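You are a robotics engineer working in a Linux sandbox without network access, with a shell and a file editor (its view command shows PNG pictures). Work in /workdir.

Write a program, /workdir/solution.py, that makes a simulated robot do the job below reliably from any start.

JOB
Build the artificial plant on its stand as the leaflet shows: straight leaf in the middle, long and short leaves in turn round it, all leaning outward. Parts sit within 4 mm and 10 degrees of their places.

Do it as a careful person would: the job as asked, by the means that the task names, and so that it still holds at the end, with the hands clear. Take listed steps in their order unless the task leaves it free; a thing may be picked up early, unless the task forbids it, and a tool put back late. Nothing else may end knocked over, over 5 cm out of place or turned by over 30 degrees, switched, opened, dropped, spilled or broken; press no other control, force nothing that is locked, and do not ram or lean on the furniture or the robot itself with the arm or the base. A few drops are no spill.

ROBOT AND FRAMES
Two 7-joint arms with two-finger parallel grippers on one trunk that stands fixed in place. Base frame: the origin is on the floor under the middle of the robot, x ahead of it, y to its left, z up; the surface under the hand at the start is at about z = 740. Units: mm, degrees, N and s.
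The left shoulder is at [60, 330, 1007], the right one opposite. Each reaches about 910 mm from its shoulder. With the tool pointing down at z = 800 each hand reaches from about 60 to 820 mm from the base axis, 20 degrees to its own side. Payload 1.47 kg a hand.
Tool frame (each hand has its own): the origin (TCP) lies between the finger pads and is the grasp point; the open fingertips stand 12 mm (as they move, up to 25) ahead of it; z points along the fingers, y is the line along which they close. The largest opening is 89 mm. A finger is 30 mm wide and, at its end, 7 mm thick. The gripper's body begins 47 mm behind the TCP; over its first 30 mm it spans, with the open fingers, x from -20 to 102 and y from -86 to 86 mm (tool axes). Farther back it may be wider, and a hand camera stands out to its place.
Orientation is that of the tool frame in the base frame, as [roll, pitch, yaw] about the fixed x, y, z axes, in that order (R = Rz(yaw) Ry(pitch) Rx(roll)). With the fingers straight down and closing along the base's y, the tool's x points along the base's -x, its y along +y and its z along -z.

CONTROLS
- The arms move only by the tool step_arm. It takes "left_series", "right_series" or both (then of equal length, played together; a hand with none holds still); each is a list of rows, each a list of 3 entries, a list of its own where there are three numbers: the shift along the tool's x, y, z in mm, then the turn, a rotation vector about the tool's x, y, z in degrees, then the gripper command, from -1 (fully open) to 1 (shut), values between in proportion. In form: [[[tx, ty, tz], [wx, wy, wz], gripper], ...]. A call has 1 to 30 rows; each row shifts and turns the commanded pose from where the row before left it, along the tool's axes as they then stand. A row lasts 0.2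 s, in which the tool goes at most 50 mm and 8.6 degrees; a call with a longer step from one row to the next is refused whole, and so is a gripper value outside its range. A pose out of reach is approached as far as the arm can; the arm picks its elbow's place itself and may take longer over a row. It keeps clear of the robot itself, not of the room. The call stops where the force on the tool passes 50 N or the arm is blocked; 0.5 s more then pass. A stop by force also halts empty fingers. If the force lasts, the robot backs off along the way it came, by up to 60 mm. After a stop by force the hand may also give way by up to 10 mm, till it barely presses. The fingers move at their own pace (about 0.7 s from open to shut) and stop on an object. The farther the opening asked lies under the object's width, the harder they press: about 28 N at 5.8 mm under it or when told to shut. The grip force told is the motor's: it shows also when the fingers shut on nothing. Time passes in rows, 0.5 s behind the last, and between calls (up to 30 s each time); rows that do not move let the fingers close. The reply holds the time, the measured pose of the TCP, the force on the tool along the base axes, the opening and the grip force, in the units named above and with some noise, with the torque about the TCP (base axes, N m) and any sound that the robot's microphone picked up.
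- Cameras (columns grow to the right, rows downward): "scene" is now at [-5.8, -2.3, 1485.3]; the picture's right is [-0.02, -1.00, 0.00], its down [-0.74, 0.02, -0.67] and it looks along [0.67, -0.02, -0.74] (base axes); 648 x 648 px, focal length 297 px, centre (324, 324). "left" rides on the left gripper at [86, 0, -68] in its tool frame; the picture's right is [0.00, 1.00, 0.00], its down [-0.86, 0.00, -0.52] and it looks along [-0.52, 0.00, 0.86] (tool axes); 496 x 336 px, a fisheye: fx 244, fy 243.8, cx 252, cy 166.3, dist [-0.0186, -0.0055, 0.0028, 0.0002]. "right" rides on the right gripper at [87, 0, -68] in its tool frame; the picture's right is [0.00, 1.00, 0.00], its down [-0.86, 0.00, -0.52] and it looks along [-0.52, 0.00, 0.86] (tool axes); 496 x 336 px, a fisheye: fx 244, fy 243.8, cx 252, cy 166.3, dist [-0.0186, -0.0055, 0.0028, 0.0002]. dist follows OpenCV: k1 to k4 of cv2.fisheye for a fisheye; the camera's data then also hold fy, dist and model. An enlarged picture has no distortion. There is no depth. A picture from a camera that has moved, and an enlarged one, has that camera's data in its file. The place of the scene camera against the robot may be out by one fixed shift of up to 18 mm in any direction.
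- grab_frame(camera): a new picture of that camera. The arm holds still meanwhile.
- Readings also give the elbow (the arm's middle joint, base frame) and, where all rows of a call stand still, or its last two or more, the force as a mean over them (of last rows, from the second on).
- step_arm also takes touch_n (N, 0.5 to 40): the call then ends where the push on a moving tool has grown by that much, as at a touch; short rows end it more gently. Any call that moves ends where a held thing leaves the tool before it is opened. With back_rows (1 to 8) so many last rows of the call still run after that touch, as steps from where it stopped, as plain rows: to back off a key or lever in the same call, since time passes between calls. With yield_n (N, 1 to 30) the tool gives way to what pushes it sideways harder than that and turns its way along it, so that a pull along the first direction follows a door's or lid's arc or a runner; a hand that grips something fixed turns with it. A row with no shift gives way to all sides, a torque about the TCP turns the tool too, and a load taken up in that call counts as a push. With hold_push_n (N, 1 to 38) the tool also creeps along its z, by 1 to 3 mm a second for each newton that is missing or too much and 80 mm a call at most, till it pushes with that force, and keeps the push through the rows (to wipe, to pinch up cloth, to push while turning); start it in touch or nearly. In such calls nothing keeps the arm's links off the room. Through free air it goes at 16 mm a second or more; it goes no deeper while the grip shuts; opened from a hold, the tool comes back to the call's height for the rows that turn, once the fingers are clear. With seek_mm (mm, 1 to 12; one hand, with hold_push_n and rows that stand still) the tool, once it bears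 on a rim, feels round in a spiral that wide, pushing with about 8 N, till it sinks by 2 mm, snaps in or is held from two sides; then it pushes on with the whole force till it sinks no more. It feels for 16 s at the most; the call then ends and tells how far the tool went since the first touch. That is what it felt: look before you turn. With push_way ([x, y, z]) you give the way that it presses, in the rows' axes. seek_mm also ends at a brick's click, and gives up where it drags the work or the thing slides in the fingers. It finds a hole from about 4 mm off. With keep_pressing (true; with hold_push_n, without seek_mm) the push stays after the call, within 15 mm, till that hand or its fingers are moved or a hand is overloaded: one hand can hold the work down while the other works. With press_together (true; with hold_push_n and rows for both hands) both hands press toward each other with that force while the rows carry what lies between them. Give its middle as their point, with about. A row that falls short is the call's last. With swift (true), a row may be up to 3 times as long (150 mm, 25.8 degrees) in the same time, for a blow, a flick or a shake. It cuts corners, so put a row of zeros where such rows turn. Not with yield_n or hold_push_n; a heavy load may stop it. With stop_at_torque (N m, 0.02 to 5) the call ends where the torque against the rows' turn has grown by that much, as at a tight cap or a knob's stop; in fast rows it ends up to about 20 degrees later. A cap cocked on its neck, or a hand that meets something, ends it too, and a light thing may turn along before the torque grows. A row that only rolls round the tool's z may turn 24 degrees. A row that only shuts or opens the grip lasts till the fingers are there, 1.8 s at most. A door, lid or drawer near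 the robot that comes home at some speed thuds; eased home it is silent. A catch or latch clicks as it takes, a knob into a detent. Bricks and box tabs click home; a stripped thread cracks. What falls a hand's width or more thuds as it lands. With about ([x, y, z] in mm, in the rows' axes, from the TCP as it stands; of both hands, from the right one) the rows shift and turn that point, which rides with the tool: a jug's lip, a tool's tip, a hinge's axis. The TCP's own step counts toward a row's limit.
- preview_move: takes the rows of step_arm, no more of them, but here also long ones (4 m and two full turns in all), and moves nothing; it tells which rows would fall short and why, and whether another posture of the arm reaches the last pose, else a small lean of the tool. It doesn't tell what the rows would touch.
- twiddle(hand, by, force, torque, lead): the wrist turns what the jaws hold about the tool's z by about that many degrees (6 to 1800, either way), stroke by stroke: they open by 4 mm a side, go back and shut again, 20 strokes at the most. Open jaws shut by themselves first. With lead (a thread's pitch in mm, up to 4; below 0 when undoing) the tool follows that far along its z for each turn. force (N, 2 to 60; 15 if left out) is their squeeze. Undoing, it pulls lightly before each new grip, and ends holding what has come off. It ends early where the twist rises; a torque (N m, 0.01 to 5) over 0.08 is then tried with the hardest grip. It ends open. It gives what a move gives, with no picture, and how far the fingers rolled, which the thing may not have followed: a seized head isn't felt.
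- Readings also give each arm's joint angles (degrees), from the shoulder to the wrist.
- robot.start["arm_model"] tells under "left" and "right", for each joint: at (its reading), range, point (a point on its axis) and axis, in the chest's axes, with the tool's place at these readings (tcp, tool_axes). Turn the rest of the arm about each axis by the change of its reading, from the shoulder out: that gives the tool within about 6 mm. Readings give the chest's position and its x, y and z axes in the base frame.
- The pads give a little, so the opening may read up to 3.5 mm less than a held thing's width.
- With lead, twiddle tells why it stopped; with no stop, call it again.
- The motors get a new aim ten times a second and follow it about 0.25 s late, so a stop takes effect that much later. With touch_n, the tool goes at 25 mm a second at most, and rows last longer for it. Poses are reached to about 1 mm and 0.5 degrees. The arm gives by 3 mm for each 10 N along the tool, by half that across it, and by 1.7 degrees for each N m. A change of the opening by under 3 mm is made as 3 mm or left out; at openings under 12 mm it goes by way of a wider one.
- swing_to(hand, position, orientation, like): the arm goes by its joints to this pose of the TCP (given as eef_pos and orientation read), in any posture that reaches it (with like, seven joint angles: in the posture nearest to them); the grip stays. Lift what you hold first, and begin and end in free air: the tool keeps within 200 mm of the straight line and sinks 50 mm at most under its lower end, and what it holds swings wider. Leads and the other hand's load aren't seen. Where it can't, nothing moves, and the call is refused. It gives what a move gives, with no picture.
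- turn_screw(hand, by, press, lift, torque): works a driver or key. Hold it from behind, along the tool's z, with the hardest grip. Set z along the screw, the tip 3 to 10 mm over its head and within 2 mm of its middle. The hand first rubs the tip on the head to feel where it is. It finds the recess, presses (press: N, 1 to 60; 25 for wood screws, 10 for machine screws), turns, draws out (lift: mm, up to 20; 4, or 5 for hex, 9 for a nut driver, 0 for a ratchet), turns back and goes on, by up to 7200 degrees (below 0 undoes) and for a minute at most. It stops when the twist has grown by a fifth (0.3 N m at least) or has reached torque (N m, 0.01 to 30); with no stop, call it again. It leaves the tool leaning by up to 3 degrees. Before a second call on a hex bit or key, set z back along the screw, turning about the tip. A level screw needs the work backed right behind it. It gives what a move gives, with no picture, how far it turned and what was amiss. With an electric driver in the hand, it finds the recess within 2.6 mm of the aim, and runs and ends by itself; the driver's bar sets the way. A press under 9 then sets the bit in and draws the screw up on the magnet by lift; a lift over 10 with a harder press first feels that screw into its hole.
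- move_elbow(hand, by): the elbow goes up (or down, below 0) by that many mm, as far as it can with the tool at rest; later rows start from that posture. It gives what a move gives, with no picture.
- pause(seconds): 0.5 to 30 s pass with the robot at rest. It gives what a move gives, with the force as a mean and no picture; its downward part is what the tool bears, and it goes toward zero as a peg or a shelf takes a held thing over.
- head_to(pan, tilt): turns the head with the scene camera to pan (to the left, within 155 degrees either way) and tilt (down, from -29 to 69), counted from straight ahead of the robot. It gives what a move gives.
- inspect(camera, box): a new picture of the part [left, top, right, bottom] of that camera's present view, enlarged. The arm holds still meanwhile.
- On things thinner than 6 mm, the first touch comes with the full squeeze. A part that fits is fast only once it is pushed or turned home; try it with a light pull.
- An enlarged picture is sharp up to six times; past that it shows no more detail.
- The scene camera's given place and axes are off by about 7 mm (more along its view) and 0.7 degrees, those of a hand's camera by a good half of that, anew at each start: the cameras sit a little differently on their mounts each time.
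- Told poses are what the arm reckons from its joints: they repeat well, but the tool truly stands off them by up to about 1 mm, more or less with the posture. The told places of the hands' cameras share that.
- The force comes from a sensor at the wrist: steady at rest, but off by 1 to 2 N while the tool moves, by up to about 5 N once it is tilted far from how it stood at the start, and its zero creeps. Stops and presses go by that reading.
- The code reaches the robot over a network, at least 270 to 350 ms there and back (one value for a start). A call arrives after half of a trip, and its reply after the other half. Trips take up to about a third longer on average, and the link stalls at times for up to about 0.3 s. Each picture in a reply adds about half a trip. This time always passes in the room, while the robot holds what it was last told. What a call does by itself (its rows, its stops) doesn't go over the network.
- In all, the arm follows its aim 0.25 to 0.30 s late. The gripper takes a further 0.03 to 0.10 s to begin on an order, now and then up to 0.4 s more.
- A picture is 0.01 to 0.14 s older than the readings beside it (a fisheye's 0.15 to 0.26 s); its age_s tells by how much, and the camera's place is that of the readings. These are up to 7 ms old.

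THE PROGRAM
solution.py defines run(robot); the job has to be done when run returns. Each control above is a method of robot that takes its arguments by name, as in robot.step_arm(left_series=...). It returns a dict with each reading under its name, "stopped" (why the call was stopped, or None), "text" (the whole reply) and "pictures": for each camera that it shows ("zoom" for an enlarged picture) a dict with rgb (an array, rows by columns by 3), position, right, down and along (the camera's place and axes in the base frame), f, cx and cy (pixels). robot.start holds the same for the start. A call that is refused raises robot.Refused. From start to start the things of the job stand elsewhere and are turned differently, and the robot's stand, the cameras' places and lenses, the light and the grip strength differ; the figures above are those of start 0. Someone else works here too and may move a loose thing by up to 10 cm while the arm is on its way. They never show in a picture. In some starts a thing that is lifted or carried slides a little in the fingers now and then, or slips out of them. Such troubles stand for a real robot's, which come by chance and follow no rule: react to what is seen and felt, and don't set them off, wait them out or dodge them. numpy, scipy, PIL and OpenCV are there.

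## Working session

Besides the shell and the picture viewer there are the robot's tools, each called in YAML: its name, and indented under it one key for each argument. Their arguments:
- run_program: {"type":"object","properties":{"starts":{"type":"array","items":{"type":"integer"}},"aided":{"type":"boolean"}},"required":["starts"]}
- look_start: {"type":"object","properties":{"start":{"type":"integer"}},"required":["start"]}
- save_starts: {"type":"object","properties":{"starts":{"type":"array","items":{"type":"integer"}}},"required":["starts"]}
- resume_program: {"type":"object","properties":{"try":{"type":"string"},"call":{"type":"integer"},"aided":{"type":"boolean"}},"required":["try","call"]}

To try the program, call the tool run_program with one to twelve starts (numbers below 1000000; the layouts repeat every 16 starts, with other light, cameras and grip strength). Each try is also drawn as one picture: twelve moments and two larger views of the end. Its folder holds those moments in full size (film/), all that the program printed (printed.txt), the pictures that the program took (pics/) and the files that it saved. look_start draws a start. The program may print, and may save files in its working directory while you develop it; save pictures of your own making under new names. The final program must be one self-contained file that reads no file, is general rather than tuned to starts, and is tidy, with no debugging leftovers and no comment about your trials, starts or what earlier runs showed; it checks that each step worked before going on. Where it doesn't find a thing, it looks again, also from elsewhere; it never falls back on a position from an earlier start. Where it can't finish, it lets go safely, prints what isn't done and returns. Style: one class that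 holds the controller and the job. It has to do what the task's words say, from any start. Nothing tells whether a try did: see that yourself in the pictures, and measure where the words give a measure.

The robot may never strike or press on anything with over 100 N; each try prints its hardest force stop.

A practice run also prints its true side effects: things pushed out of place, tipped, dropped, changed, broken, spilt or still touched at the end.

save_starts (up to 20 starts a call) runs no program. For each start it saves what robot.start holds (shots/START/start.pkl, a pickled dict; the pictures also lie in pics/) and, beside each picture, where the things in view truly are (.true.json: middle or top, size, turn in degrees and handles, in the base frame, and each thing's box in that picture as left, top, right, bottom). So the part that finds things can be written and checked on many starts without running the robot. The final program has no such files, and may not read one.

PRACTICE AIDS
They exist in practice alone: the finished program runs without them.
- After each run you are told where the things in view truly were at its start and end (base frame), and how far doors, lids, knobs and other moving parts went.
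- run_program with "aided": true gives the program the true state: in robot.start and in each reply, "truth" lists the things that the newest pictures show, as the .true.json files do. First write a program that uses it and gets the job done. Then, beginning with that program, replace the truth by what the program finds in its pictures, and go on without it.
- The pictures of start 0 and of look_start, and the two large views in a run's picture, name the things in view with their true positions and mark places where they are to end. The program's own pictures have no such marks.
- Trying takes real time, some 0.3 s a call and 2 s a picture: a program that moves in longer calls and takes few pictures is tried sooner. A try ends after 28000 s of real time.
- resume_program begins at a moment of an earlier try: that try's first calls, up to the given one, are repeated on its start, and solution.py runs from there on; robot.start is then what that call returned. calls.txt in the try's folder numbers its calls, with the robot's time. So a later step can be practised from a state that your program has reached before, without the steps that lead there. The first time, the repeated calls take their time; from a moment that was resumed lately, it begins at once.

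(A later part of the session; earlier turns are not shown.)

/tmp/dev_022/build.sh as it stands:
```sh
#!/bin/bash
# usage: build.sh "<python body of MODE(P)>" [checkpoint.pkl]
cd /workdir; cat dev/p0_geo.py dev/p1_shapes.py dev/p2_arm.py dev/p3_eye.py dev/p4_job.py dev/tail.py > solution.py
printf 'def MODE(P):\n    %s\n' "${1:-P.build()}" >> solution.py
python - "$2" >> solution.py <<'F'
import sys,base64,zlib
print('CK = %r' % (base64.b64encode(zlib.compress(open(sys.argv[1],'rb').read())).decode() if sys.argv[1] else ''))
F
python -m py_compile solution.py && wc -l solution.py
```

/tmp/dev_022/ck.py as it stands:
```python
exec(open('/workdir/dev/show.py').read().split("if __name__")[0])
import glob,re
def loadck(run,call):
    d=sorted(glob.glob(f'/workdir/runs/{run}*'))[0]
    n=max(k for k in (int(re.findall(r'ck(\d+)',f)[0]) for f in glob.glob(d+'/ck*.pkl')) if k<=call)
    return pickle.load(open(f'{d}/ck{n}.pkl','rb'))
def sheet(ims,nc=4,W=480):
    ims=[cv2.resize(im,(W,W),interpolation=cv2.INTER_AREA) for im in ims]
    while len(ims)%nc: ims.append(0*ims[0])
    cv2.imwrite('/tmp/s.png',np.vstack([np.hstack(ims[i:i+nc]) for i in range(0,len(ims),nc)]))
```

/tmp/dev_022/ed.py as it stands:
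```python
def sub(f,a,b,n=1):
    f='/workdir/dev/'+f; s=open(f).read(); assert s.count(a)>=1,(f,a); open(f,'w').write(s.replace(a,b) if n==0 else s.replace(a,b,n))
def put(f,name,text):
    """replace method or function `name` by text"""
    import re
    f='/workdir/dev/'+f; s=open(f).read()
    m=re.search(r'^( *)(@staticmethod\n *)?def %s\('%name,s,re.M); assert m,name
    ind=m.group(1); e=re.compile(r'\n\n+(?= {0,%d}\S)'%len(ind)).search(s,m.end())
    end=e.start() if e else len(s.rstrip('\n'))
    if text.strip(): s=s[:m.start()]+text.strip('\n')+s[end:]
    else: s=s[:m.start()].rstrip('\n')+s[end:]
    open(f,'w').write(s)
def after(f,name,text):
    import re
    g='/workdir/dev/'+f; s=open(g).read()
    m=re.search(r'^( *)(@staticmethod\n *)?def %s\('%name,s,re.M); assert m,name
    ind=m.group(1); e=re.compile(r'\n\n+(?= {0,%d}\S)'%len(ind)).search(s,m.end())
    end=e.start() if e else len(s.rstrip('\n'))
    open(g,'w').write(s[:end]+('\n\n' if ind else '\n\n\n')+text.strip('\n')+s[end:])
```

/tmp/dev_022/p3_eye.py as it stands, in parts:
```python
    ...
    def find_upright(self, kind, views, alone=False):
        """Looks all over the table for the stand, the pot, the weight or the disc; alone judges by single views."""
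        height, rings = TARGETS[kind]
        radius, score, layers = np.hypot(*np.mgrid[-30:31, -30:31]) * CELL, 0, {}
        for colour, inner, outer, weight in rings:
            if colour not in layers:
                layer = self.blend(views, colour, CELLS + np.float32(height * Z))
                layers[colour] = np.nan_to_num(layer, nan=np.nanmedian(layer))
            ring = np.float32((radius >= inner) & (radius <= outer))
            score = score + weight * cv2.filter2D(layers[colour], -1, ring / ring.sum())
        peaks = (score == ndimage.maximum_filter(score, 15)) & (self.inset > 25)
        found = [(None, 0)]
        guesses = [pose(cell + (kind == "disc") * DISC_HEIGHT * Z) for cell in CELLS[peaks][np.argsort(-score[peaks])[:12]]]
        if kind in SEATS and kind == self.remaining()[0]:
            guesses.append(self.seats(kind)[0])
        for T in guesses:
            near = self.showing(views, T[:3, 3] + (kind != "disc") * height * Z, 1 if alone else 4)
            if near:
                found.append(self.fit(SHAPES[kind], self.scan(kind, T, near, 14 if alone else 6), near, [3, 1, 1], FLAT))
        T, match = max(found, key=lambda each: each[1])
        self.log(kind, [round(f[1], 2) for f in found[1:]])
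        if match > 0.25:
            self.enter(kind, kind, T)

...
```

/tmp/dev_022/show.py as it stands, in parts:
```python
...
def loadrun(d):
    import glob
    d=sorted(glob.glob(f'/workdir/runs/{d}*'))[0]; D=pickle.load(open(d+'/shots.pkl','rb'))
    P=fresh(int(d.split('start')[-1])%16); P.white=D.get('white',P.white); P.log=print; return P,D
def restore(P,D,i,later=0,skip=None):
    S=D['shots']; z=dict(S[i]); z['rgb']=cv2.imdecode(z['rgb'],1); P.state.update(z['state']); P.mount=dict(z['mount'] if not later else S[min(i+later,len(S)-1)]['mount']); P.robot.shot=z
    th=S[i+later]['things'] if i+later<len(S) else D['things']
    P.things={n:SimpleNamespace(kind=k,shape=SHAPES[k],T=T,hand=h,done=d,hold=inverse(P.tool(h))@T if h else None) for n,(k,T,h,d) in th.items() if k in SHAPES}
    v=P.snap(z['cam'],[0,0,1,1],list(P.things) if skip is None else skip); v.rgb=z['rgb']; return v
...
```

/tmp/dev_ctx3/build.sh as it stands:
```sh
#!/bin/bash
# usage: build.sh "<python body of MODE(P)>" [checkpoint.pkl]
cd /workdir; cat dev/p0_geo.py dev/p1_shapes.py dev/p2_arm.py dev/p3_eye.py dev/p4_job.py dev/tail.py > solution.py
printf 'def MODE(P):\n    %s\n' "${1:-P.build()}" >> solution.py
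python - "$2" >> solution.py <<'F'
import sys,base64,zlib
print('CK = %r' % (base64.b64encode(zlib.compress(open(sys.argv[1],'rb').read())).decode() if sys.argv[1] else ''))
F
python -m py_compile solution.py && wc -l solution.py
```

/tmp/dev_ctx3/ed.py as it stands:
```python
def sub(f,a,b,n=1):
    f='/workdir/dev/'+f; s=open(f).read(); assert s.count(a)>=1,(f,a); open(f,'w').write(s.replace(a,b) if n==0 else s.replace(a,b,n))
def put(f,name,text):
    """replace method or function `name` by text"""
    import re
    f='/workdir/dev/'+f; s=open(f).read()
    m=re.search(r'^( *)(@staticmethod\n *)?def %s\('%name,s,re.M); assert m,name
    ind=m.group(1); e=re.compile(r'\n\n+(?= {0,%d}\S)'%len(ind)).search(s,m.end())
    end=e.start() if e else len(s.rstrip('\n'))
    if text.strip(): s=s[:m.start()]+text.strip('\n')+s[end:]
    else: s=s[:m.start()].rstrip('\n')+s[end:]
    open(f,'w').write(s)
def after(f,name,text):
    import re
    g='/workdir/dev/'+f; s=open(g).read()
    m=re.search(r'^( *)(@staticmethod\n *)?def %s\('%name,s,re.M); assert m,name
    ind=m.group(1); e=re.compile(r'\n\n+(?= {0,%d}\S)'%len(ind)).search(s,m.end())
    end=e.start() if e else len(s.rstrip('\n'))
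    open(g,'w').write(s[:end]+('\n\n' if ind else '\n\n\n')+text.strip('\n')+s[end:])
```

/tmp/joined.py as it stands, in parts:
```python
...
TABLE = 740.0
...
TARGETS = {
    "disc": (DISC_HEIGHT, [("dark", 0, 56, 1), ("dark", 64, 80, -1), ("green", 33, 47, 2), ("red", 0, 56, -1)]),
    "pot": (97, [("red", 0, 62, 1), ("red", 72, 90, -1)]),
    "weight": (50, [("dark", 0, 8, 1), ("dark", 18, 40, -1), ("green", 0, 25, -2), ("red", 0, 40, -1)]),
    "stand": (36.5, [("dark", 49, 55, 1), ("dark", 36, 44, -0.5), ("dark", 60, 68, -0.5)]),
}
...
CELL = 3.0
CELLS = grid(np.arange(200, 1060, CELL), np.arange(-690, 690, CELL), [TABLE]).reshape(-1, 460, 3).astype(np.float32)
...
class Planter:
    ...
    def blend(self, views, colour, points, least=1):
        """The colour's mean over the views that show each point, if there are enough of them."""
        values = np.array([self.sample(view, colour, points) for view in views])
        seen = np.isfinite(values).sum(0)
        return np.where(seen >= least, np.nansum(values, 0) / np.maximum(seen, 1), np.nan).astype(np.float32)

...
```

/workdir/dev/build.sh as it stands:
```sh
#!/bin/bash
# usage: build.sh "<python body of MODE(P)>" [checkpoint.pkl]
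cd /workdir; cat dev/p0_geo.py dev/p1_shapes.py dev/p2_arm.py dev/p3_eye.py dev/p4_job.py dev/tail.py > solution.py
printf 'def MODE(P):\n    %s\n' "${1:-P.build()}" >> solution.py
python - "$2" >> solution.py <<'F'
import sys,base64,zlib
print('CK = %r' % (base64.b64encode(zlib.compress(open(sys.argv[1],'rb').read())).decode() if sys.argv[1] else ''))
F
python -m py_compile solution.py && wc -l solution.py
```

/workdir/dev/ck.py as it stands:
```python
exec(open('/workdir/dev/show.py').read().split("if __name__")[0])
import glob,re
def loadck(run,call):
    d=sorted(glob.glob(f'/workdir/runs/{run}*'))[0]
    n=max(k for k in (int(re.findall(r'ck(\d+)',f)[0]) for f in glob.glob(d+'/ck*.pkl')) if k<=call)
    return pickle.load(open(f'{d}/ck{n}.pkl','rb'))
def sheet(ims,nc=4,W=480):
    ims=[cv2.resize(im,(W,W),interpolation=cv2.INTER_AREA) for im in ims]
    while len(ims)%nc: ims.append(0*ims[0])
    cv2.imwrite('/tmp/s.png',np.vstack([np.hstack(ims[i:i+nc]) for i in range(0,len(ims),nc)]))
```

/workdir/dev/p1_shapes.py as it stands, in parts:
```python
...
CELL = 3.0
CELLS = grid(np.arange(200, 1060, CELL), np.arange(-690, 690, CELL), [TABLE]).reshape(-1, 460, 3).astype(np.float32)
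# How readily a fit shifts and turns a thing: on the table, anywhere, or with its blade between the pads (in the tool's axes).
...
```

```bash
cd /workdir; for k in disc pot weight stand; do echo -n "$k: "; for d in runs/02[0-6]_*; do grep "^$k \[0" $d/log.txt | tr -d '[]' | awk -v s=${d##*start} '{m=0;r=0; for(i=2;i<=NF;i++){ if($i>m){m=$i;r=i-1}}; if (m<0.25) printf "(%s:none) ", s; else if (r>2) printf "%s:%d ", s, r}' | tr ' ' '\n' | uniq | xargs | tr '\n' ' '; done | tr -s ' '; echo; done
```

```text
disc:  (7:none) 
pot:  5:13 
weight:  28:4 31:3 32:4 34:4 33:11 14:3 11:4 (11:none) 12:8 5:3 5:12 7:10 7:4 7:12 
stand:  
```

```bash
cd /workdir; export OMP_NUM_THREADS=1 OPENBLAS_NUM_THREADS=1; cat > /tmp/w.py <<'E'
exec(open('/workdir/dev/ck.py').read())
def views_of(run,first):
    P,D=loadrun(run); S=D['shots']; idx=list(range(first,first+20)); vs=[restore(P,D,i) for i in idx]
    ck=loadck(run,S[first+30]['call']); 
    for v in vs: v.camera=v.told@ck['mount'][v.hand]
    return P,vs,ck
def peaks(P,views,height,rings,n=12):
    radius, score, layers = np.hypot(*np.mgrid[-30:31, -30:31]) * CELL, 0, {}
    for colour, inner, outer, weight in rings:
        if colour not in layers:
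            layer = P.blend(views, colour, CELLS + np.float32(height * Z)); layers[colour] = np.nan_to_num(layer, nan=np.nanmedian(layer))
        ring = np.float32((radius >= inner) & (radius <= outer)); score = score + weight * cv2.filter2D(layers[colour], -1, ring / ring.sum())
    pk = (score == ndimage.maximum_filter(score, 15)) & (P.inset > 25); o=np.argsort(-score[pk])[:n]
    return CELLS[pk][o][:,:2],score[pk][o],layers
if __name__=='__main__':
  ims=[]
  for run,first in(('026_start7',20),('022_start33',0),('026_start12',0)):
    P,vs,ck=views_of(run,first); P.inset=ck['inset']; w=ck['things']['weight'].T[:2,3]
    c,s,L=peaks(P,vs,*TARGETS['weight']); print(run,w,*[f"{a[0]:.0f},{a[1]:.0f}:{b:.2f}" for a,b in zip(c,s)])
    d=L['dark']; ims.append(np.uint8(np.clip(128-60*(d-np.median(d)),0,255))[::-1,::-1])
  cv2.imwrite('/tmp/s.png',np.hstack(ims))
E
python /tmp/w.py
```

```text
026_start7 [541.1 384.5] 308,-630:2.46 521,-630:1.97 884,-630:1.94 479,-630:1.90 419,-630:1.85 611,-630:1.67 785,-630:1.52 677,-630:1.44 758,-630:1.40 533,381:1.30 668,90:1.00 665,-3:0.93
022_start33 [424.5 343. ] 281,603:1.77 422,330:1.35 605,0:1.12 683,45:1.04 842,-15:0.99 1004,351:0.84 1004,-351:0.80 1007,402:0.80 683,-48:0.80 1007,444:0.80 848,162:0.80 1007,531:0.78Traceback (most recent call last):
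  File "/tmp/w.py", line 18, in <module>
    P,vs,ck=views_of(run,first); P.inset=ck['inset']; w=ck['things']['weight'].T[:2,3]
                                                        ~~~~~~~~~~~~^^^^^^^^^^
KeyError: 'weight'
```

View /tmp/s.png

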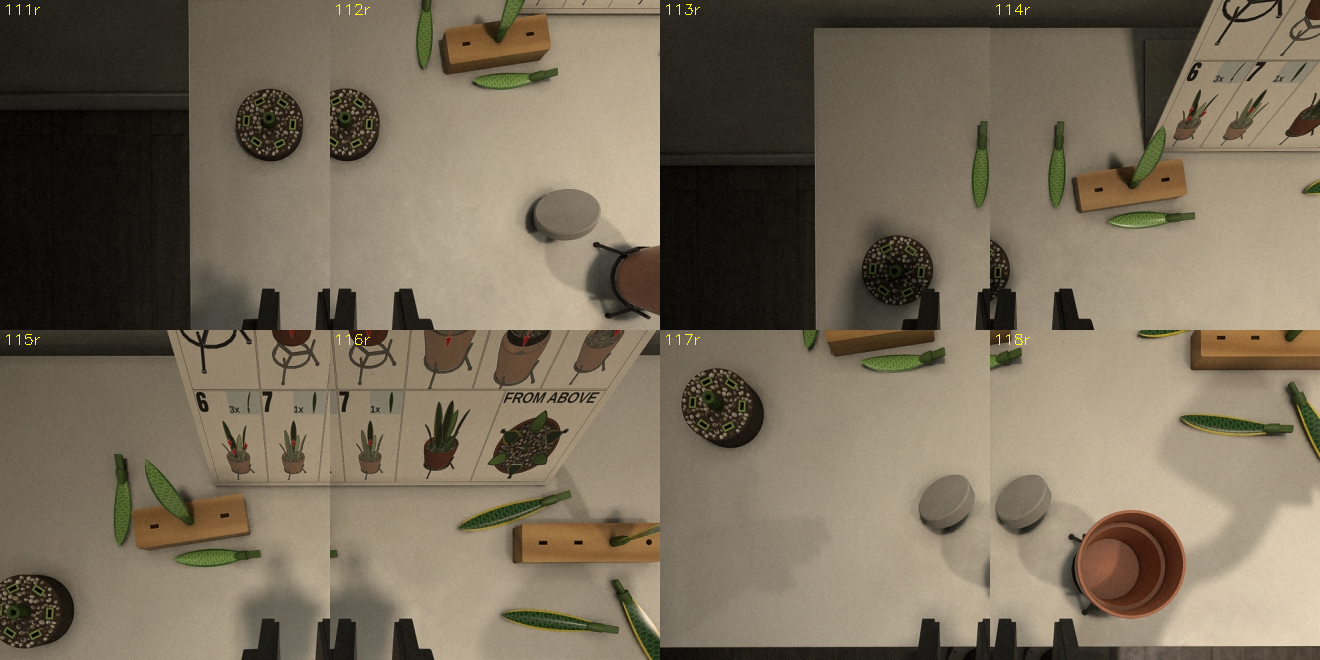

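```bash
cd /workdir; export OMP_NUM_THREADS=1 OPENBLAS_NUM_THREADS=1; python - <<'E'
exec(open('dev/ed.py').read())
sub('p1_shapes.py','np.arange(-690, 690, CELL), [TABLE]).reshape(-1, 460, 3)','np.arange(-780, 780, CELL), [TABLE]).reshape(-1, 520, 3)')
sub('p3_eye.py','(self.inset > 25)','(self.inset > 42)')
sub('p3_eye.py','np.argsort(-score[peaks])[:12]','np.argsort(-score[peaks])[:20]')
E
grep -n "inset" dev/p[234]*.py | cut -c1-170; ls runs | grep -c .; for d in runs/01[6-9]_* runs/02[0-2]_*; do [ -f $d/log.txt ] && awk -v d=$(basename $d) '/^grasp/{g=$2} /left the tool/{ if (g~/pot|stand|weight|disc/) print d, g, $1,$4,$5,$6,$7,$8}' $d/log.txt; done | cut -c1-100
```

```text
dev/p2_arm.py:17:        self.floor, self.inset, self.site = TABLE + 270, None, None
dev/p3_eye.py:176:        self.inset = ndimage.distance_transform_edt(np.pad(inside, 1))[1:-1, 1:-1] * CELL
dev/p3_eye.py:188:        peaks = (score == ndimage.maximum_filter(score, 15)) & (self.inset > 42)
dev/p3_eye.py:216:        labels, count = ndimage.label(ndimage.binary_closing(wood, np.ones((13, 13))) & (self.inset > 0))
dev/p3_eye.py:228:        cells, points = CELLS[self.inset > 0], []
dev/p4_job.py:39:        if self.inset is None:
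dev/p4_job.py:158:        cells = CELLS[::2, ::2][self.inset[::2, ::2] > 100]
dev/p4_job.py:313:        thing, cells, goals = self.things[name], CELLS[self.inset > 125], []
dev/p4_job.py:387:                harm[ndimage.map_coordinates(self.inset, ((points - CELLS[0, 0])[..., :2] / CELL).T, order=0).min(0) < 15] = np.inf
85
018_start29 disc #376 4 [595.6 308.9 837.7] [
020_start30 weight #140 1 [457.8 291. 836.5] [
021_start42 stand #75 4 [632. 100.2 836.3] [20
022_start33 weight #135 16 [421.8 190.7 938. ]
022_start36 disc #309 4 [529.4 436.1 837.6] [
022_start50 stand #94 4 [641.2 -40.3 836. ]
022_start50 disc #252 4 [ 531.2 -223.6 912.4]
```

```bash
cd /workdir; export OMP_NUM_THREADS=1 OPENBLAS_NUM_THREADS=1; for m in black ruff yapf autopep8 pyflakes pycodestyle; do python -c "import $m" 2>/dev/null && echo have $m; done; cat dev/p[0-4]*.py | grep -v "self.log(" | awk '{l=length($0); if(l>120)a++; if(l>125)b++; if(l>130)c++} END{print NR,a,b,c}'; dev/build.sh
```

```text
1626 66 31 16
1731 solution.py
```

```bash
cd /workdir; ls; wc -l dev/p*.py dev/tail.py solution.py; cat dev/build.sh; cat dev/p0_geo.py
```

```text
__pycache__
dev
log.txt
pics
runs
shots
solution.py
start0
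   146 dev/p0_geo.py
   230 dev/p1_shapes.py
   238 dev/p2_arm.py
   347 dev/p3_eye.py
   680 dev/p4_job.py
    87 dev/tail.py
  1731 solution.py
  3459 total
#!/bin/bash
# usage: build.sh "<python body of MODE(P)>" [checkpoint.pkl]
cd /workdir; cat dev/p0_geo.py dev/p1_shapes.py dev/p2_arm.py dev/p3_eye.py dev/p4_job.py dev/tail.py > solution.py
printf 'def MODE(P):\n    %s\n' "${1:-P.build()}" >> solution.py
python - "$2" >> solution.py <<'F'
import sys,base64,zlib
print('CK = %r' % (base64.b64encode(zlib.compress(open(sys.argv[1],'rb').read())).decode() if sys.argv[1] else ''))
F
python -m py_compile solution.py && wc -l solution.py
"""Builds the artificial plant: stand, pot, weight, pebble disc, then seven leaves.

Lengths are in mm and angles in radians; a pose is a 4 x 4 matrix in the base frame.
"""
from itertools import product
from types import SimpleNamespace

import cv2
import numpy as np
from scipy import ndimage
from scipy.interpolate import CubicSpline
from scipy.optimize import least_squares
from scipy.sparse.csgraph import dijkstra
from scipy.spatial import cKDTree
from scipy.spatial.distance import cdist
from scipy.spatial.transform import Rotation

X, Y, Z = np.eye(3)
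PLANE = np.array([1, 1j, 0])
DEG = np.pi / 180
TABLE = 740.0
SIDE = {"left": 1.0, "right": -1.0}
OTHER = {"left": "right", "right": "left"}


class Trouble(Exception):
    """A step did not work out."""


def nearer_hand(point):
    return "left" if point[1] > 0 else "right"


def unit(v):
    v = np.asarray(v, float)
    return v / np.maximum(np.linalg.norm(v, axis=-1, keepdims=True), 1e-12)


def pose(place=(0, 0, 0), turn=(0, 0, 0)):
    """A pose from a place and a rotation vector or matrix."""
    T = np.eye(4)
    T[:3, :3] = turn if np.ndim(turn) == 2 else cv2.Rodrigues(np.array(turn, float))[0]
    T[:3, 3] = place
    return T


def facing(place, z, x):
    """A pose whose z axis is z and whose x axis is as near to x as it can be."""
    z = unit(z)
    y = unit(np.cross(z, x))
    return pose(place, np.column_stack([np.cross(y, z), y, z]))


def inverse(T):
    return pose(-T[:3, :3].T @ T[:3, 3], T[:3, :3].T)


def apply(T, points):
    return np.asarray(points) @ T[:3, :3].T + T[:3, 3]


def carried(poses, balls):
    """Balls, each as middle and radius, as they lie at each of these poses."""
    middles = balls[:, :3] @ poses[..., :3, :3].swapaxes(-1, -2) + poses[..., None, :3, 3]
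    return as_balls(middles, balls[:, 3])


def as_balls(middles, radius):
    return np.concatenate([middles, (np.zeros(np.shape(middles)[:-1]) + radius)[..., None]], -1)


def underside(balls):
    return (balls[..., 2] - balls[..., 3]).min(-1)


def shifted(T, by):
    return pose(by) @ T


def moved(T, frame, change):
    """A pose after a shift along a frame's axes and a turn about them."""
    return frame @ pose(change[:3], change[3:]) @ inverse(frame) @ T


def turn_of(T):
    return Rotation.from_matrix(T[..., :3, :3]).as_rotvec()


def apart(A, B):
    """The distance and the angle between two poses."""
    return np.linalg.norm(A[:3, 3] - B[:3, 3]), np.linalg.norm(turn_of(inverse(A) @ B))


def close(A, B, distance, degrees):
    return bool(np.all(np.less(apart(A, B), [distance, degrees * DEG])))


def between(A, B, shares):
    turn = turn_of(inverse(A) @ B)
    return np.array([shifted(A, k * (B - A)[:3, 3]) @ pose(turn=k * turn) for k in shares])


def heading(angle):
    return np.array([np.cos(angle), np.sin(angle), 0.0])


def level(numbers):
    """Level vectors from complex numbers."""
    return np.stack([numbers.real, numbers.imag, 0 * numbers.real], -1)


def yaw_of(T):
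    return np.arctan2(T[1, 0], T[0, 0])


def grid(*axes):
    return np.stack(np.meshgrid(*axes, indexing="ij"), -1).reshape(-1, len(axes)).astype(float)


def circle(radius, height, count=24):
    a = np.arange(count) * 2 * np.pi / count
    return np.column_stack([radius * np.cos(a), radius * np.sin(a), np.full(count, float(height))])


def loft(rings):
    """The convex edges of the solid through these rings, each as middle and two face normals."""
    rings = np.asarray(rings, float)
    ahead = np.roll(rings, -1, 1)
    sides = unit(np.cross(ahead[1:] - rings[:-1], rings[1:] - ahead[:-1]))
    caps = unit(np.cross(rings, ahead).sum(1))[:, None] + np.zeros_like(rings)
    faces = np.concatenate([-caps[:1], sides, caps[-1:]])
    edges = np.concatenate([
        np.concatenate([(rings[1:] + rings[:-1]) / 2, np.roll(sides, 1, 1), sides, rings[1:] - rings[:-1]], -1),
        np.concatenate([(rings + ahead) / 2, faces[1:], faces[:-1], ahead - rings], -1)]).reshape(-1, 4, 3)
    return edges[(np.cross(edges[:, 1], edges[:, 2]) * unit(edges[:, 3])).sum(1) > 1e-3, :3]


def painted(points, outward):
    """Edges of a patch of colour on a level face, in the form that loft gives."""
    return np.stack([points, 0.02 * outward + Z, 0.02 * outward - Z], 1)


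def placed(T, edges):
    edges = edges @ T[:3, :3].T
    edges[:, 0] += T[:3, 3]
    return edges
```

```bash
cd /workdir; cat dev/p1_shapes.py
```

```text
BLADES = {"short": (114.8, 15.0, 17.4, 20.8), "long": (159.8, 16.3, 15.0, 14.2), "straight": (184.7, 15.8, 0.0, 0.0)}
WIDTHS = CubicSpline([0, 0.1, 0.2, 0.35, 0.5, 0.65, 0.8, 0.9, 1], [0.465, 0.635, 0.787, 0.946, 1, 0.937, 0.728, 0.485, 0.02])
PEG = 23.0
SLOT_RADIUS = 40.0
SOCKET_HEIGHT = 17.0
DISC_HEIGHT = 25.0
RACK_HEIGHT = 28.0
SITE_RADIUS = 100.0
STEPS = ["stand", "pot", "weight", "disc"] + 3 * ["short"] + 3 * ["long"] + ["straight"]
# What a part rests on, how high above that thing's origin, and from how much higher it is lowered.
SEATS = {"pot": ("stand", 41, 45), "weight": ("pot", 5.5, 110), "disc": ("pot", 87, 50)}
# From how high above its place a leaf comes down between the others.
ENTRY = {"short": 60, "long": 135, "straight": 175}


def midrib(kind, share):
    """The pose on a blade's middle line at this share of its length, z toward the tip."""
    top, _, lean, curl = BLADES[kind]
    return facing([0, lean * share + curl * share ** 2, 12 + (top - 12) * share], [0, lean + 2 * curl * share, top - 12], X)


def oblong(half_x, half_y, height, count=3):
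    along, ones = np.linspace(-1, 1, count, endpoint=False), np.ones(count)
    return np.column_stack([half_x * np.r_[ones, -along, -ones, along], half_y * np.r_[along, ones, -along, -ones],
                            np.full(4 * count, float(height))])


def lathe(radii, heights, levels, count=24):
    return [circle(np.interp(h, heights, radii), h, count) for h in np.linspace(heights[0], heights[-1], levels)]


def wire(start, end, levels):
    return [apply(facing(start, end - start, Y + 0.01), ring)
            for ring in lathe([2.8, 2.8], [0, np.linalg.norm(end - start)], levels, 8)]


def shape(colour, solids, extra=()):
    """What the cameras look for (edges in a colour) and what the arms keep clear of (a cloud of points)."""
    return SimpleNamespace(colour=colour, edges=np.concatenate([loft(rings) for rings in solids]), green=np.zeros((0, 3)),
                           cloud=np.vstack([np.reshape(rings, (-1, 3)) for rings in [*solids, *extra]]))


def leaf_shape(kind):
    """A leaf with its origin where the peg meets the collar, z along the peg and y the way it leans."""
    if kind == "straight":
        peg = [circle(2.4, -22.7, 12)] + lathe([3.9, 3.9], [-21.2, 0], 7, 12)
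    else:
        peg = [oblong(5.6, 2.0, height) for height in np.linspace(-PEG, 0, 8)]
    across = np.array([1, 0.5, 0, -0.5, -1, -1, -0.5, 0, 0.5, 1])
    blade = []
    for share in np.linspace(0, 1, 33):
        half = BLADES[kind][1] * WIDTHS(share)
        section = np.column_stack([half * across, np.repeat([0.45, -0.45], 5) - 0.16 * half * across ** 2, 0 * across])
        blade.append(apply(midrib(kind, share), section))
    body = shape("green", [peg, lathe([7.45, 7.45, 4.5], [0, 14, 22], 9, 16), blade])
    body.green = np.vstack([body.cloud, *[(section[:4] + section[1:5]) / 2 for section in blade]])
    body.foot = SimpleNamespace(colour="green", edges=body.edges[body.edges[:, 0, 2] < 12])
    return body


def stand_shape():
    """The stand with its origin on the table and x toward a leg."""
    hub, wires = 36.5 * Z, []
    for way in map(heading, np.arange(3) * 120 * DEG):
        wires += [wire(hub + 52 * way, end, 10) for end in (hub, 63.5 * way + 67 * Z, 78.6 * way + 3 * Z)]
    ring = circle(52, 36.5, 18)
    return shape("dark", wires + [wire(a, b, 4) for a, b in zip(ring, np.roll(ring, 1, 0))])


def disc_shape():
    """The disc with its origin in its top face and x toward a slot; it is known by the slots' frames."""
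    socket = lathe([10.2, 10.2], [0, SOCKET_HEIGHT], 6, 24)
    body = shape("green", [lathe([58, 58], [-DISC_HEIGHT, 0], 4, 48), socket], [circle(radius, 0, radius) for radius in (20, 30, 40, 50)])
    along = np.linspace(-0.7, 0.7, 5)[:, None]
    frame = np.concatenate([painted(SLOT_RADIUS * X + out * far + along * side, np.tile(out, (5, 1)))
                            for out, far, side in ((X, 5.95, 9.45 * Y), (-X, 5.95, 9.45 * Y),
                                                   (Y, 9.45, 5.95 * X), (-Y, 9.45, 5.95 * X))])
    body.edges = np.concatenate([placed(pose(turn=k * 60 * DEG * Z), frame) for k in range(6)])
    body.green = np.vstack([body.edges[:, 0], *lathe([9, 9], [0, SOCKET_HEIGHT], 6, 16)])
    body.mouths = SimpleNamespace(colour="green", edges=np.concatenate([body.edges, loft(socket)]))
    return body


def board(across, up):
    """A point of the leaflet's sloping board, from the middle of its lower edge."""
    return np.multiply.outer(across, Y) + np.multiply.outer(up, [0.5, 0, 0.866])


def leaflet_shape():
    across, up, depth = grid(np.linspace(-210, 210, 43), np.linspace(0, 306, 31), np.linspace(0, 1, 14)).T
    points = board(across, up) + np.outer(depth * (193 - up * 0.6), X)
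    return SimpleNamespace(cloud=points[(depth == 0) | (abs(across) == 210)])


def rack_shape(length, width):
    """A wooden rack; its cloud stands a little proud of it."""
    body = shape("wood", [[oblong(length / 2, width / 2, height, 16) for height in (0, 14, RACK_HEIGHT)]])
    points = grid(*[np.linspace(-side / 2 - 1.5, side / 2 + 1.5, int(side / 4)) for side in (length, width)], np.linspace(4, RACK_HEIGHT, 5))
    body.cloud = points[(abs(points) == points.max(0)).any(1)]
    return body


SHAPES = {
    "leaflet": leaflet_shape(),
    "stand": stand_shape(),
    "pot": shape("red", [lathe([50.2, 54, 57.6, 62.3, 64.5, 65.8], [0, 20, 40, 60, 78, 97.6], 13, 48)]),
    "weight": shape("grey", [lathe([45, 45], [0, 22], 4, 48), lathe([10, 10], [22, 52], 7, 16)],
                    [circle(radius, 22, radius) for radius in (20, 28, 36)]),
    "disc": disc_shape(),
    **{kind: leaf_shape(kind) for kind in BLADES},
}

# What marks a thing from above: a height, and rings (colour, inner and outer radius, weight) at that height.
TARGETS = {
    "disc": (DISC_HEIGHT, [("dark", 0, 56, 1), ("dark", 64, 80, -1), ("green", 33, 47, 2), ("red", 0, 56, -1)]),
    "pot": (97, [("red", 0, 62, 1), ("red", 72, 90, -1)]),
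    "weight": (50, [("dark", 0, 8, 1), ("dark", 18, 40, -1), ("green", 0, 25, -2), ("red", 0, 40, -1)]),
    "stand": (36.5, [("dark", 49, 55, 1), ("dark", 36, 44, -0.5), ("dark", 60, 68, -0.5)]),
}
SYMMETRY = {"disc": 60 * DEG, "stand": 120 * DEG}
# Patches of colour in the leaflet's drawings: colour, place across and up the board.
PRINT = [("red", 83, 202), ("red", -20, 51), ("green", -20, 95), ("green", -141, 104), ("green", -113, 85),
         ("green", -111, 51), ("green", -171, 51), ("green", -141, 35), ("green", 170, 93), ("green", 80, 90)]
CELL = 3.0
CELLS = grid(np.arange(200, 1060, CELL), np.arange(-780, 780, CELL), [TABLE]).reshape(-1, 520, 3).astype(np.float32)
# How readily a fit shifts and turns a thing: on the table, anywhere, or with its blade between the pads (in the tool's axes).
FLAT = np.array([10, 10, 0, 0, 0, 0.2])
FREE = np.array([10, 10, 10, 0.2, 0.2, 0.2])
PINCHED = np.array([5, 0.7, 5, 0.03, 0.15, 0.003])
STANDING = np.array([0.15, 0.15, 2, 0.05, 0.05, 0.01])
# Ways for a camera to look.
STEEP = [heading(angle) / 2 - Z for angle in range(6)]
OBLIQUE = [heading(angle) - 0.7 * Z for angle in range(6)]

# Where the cameras go for the survey (x, y to the own side, z, slant forward), and the parts of their view that are used.
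STATIONS = [(380, 420, 1230, 0), (660, 420, 1200, 0), (660, 130, 1200, 0), (380, 130, 1230, 0), (510, 290, 1280, 0.45)]
TILES = [(90, 10, 262, 220), (242, 10, 414, 220)]

OPEN = 89.0
CAMERA = pose([86.5, 0, -68], np.column_stack([Y, unit([-0.855, 0, -0.52]), unit([-0.52, 0, 0.855])]))
# Behind the fingers, as balls: the wrist, the camera on its bracket, the box opposite to it and the plug.
HAND = [[0, 0, -175, 48], [0, 0, -205, 50], [0, 0, -240, 52], [86, 0, -68, 28], [82, 0, -92, 26], [55, 0, -125, 22],
        [-42, 0, -103, 30], [0, 52, -172, 17]]
MAST = as_balls(grid([-30], [0], np.arange(760, 1560, 50)), 50)


def fingertip(opening):
    """How far the fingertips stand ahead of the TCP."""
    return np.sqrt(55 ** 2 - (opening / 2 - 10) ** 2) - 29.8


def gripper(opening):
    """The hand as balls in the tool frame."""
    pad, tip = opening / 2, fingertip(opening)
    finger = [[x, pad + y, tip, 0] for x in (-15, 15) for y in (0, 7)]
    for back, radius, count in ((3.5, 3.5, 5), (10, 5, 4), (19, 7, 3), (30, 9, 3), (44, 14, 1)):
        finger += [[x, pad + radius, tip - back, radius] for x in np.linspace(radius - 15, 15 - radius, count)]
    finger += [[0, pad + 18, tip - 61, 17], [0, pad / 2 + 38, tip / 2 - 76, 22], [0, 20, -74, 25], [0, 21, -108, 39], [0, 18, -145, 40]]
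    return np.vstack([finger, np.multiply(finger, [1, -1, 1, 1]), HAND])


def collar_grasps():
    """Tool poses on a leaf that take it by the collar.

    With each come its cost, the height up to which the pads reach, and whether they could twist the blade.
    """
    tip, heights, grasps = fingertip(15), np.arange(-80, 80), []
    for lean, bite, end in grid(np.arange(-70, 71, 10) * DEG, [4.5, 6.4, 9, 13], [12, 20, 28, 36]):
        T = facing((tip * np.cos(lean) + 15 * abs(np.sin(lean)) - bite) * Y, [0, -np.cos(lean), -np.sin(lean)], Z)
        x, _, z = apply(inverse(T), np.outer(heights, Z)).T
        within_pad = np.min([15 - abs(x), tip - z, z + 37 - tip], 0)
        shift = end - heights[within_pad > 0].max()
        depth = within_pad[abs(heights + shift - 7) < 7].max()
        if depth > 1.5:
            for roll, flip in grid(np.arange(24) * ROLL_STEP, [0, np.pi]):
                blade_in_the_way = max((11 + 0.38 * end) * abs(np.cos(roll)) - 15.6, 0)
                cost = 0.9 * abs(lean) + abs(9 - bite) / 8 + max(5 - depth, 0) / 2 + (end - 12) / 8
                cost += 0.5 * abs(np.sin(roll)) + blade_in_the_way / 3
                twists = end > 12 and abs(np.sin(2 * roll)) > 0.6
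                grasps.append((pose(turn=roll * Z) @ shifted(T, shift * Z) @ pose(turn=flip * Z), cost, end, twists))
    return [np.array(column) for column in zip(*grasps)]


def blade_grasps(kind):
    """Tool poses on a leaf that take its blade by the faces, from the tip."""
    pad = midrib(kind, 1 - 34 / (BLADES[kind][0] - 12)) @ pose(-0.9 * Y, np.pi * Y)
    return np.array([pad @ pose(turn=flip * Z) @ pose(-6.5 * Z) for flip in (0, np.pi)])


def edge_grasps(kind, T):
    """Tool poses that pinch the blade of a leaf lying at T from above, edge to edge, each with its cost and opening."""
    grasps = []
    for share, tilt, side in grid([0.2, 0.35, 0.5, 0.65, 0.85], np.radians([10, -10, 25, -25, 40, -40, 55, -55]), [1, -1]):
        rib, halves = T @ midrib(kind, share), BLADES[kind][1] * WIDTHS(share + np.array([0, -0.15, 0.15]))
        along = unit(rib[:3, 2] * [1, 1, 0])
        tool = facing(0 * Z, np.tan(tilt) * along - Z, side * along)
        corners = apply(tool, grid([-15, 15], [0], [fingertip(20)]))
        height = apply(rib, halves[0] * grid([-1, 1], [-0.16], [0]))[:, 2].min() - TABLE
        place = [*rib[:2, 3], TABLE + max(height - 8, 1.5)]
        on_its_back, camera_low = T[2, 1] > 0.7, tool[2, 0] < -0.3
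        cost = 7 + max(4 - height, 0) / 2 + 2 * (on_its_back and share < 0.8) + 2 * camera_low
        grasps.append((shifted(tool, place - corners[corners[:, 2].argmin()]), cost, 2 * round(halves.max()) + 10))
    return [np.array(column) for column in zip(*grasps)]


def leaf_seats(kind):
    """The poses on the disc that are meant for leaves of this kind."""
    return np.array([pose(SOCKET_HEIGHT * Z if kind == "straight" else SLOT_RADIUS * heading(angle), (angle - 90 * DEG) * Z)
                     for angle in np.arange(60 * (kind == "short"), 360, 120) * DEG])


def upright_grasps(kind):
    """Tool poses on the stand (a spoke), the pot (its rim), the weight (its knob) or the disc (its socket), with costs."""
    touch, turns, leans = {"stand": (pose([28, 0, 36.5], np.pi * X) @ pose(-14 * Z), 3, [0, -15, 15, -30, 30]),
                           "pot": (pose([0, 63.2, 86], (np.pi - 4 * DEG) * X) @ pose(-8 * Z), 24, [0, -15, 15, -30, 30]),
                           "weight": (pose(51 * Z, np.pi * X), 24, [0, -15, 15, -30, 30]),
                           "disc": (pose(28 * Z, np.pi * X), 24, [0, -15, 15, -30, 30])}[kind]
    options = grid(np.arange(turns) * 2 * np.pi / turns, [0, np.pi], np.radians(leans))
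    about = pose(fingertip(20) * Z)
    poses = [pose(2 * abs(np.sin(lean)) * 7.5 * Z, turn * Z) @ touch @ pose(turn=flip * Z) @ about @ pose(turn=lean * Y) @ inverse(about)
             for turn, flip, lean in options]
    return np.array(poses), 8 * abs(options[:, 2])


ROLL_STEP = 15 * DEG
COLLAR_GRASPS = collar_grasps()
# For each kind: the opening before the grip, and the least and the most that the jaws read when they hold it.
GRIPS = {"stand": (24, 1.5, 9), "pot": (24, 1, 9), "weight": (40, 16, 23), "disc": (38, 16, 25), **{kind: (29, 1, 36) for kind in BLADES}}
```

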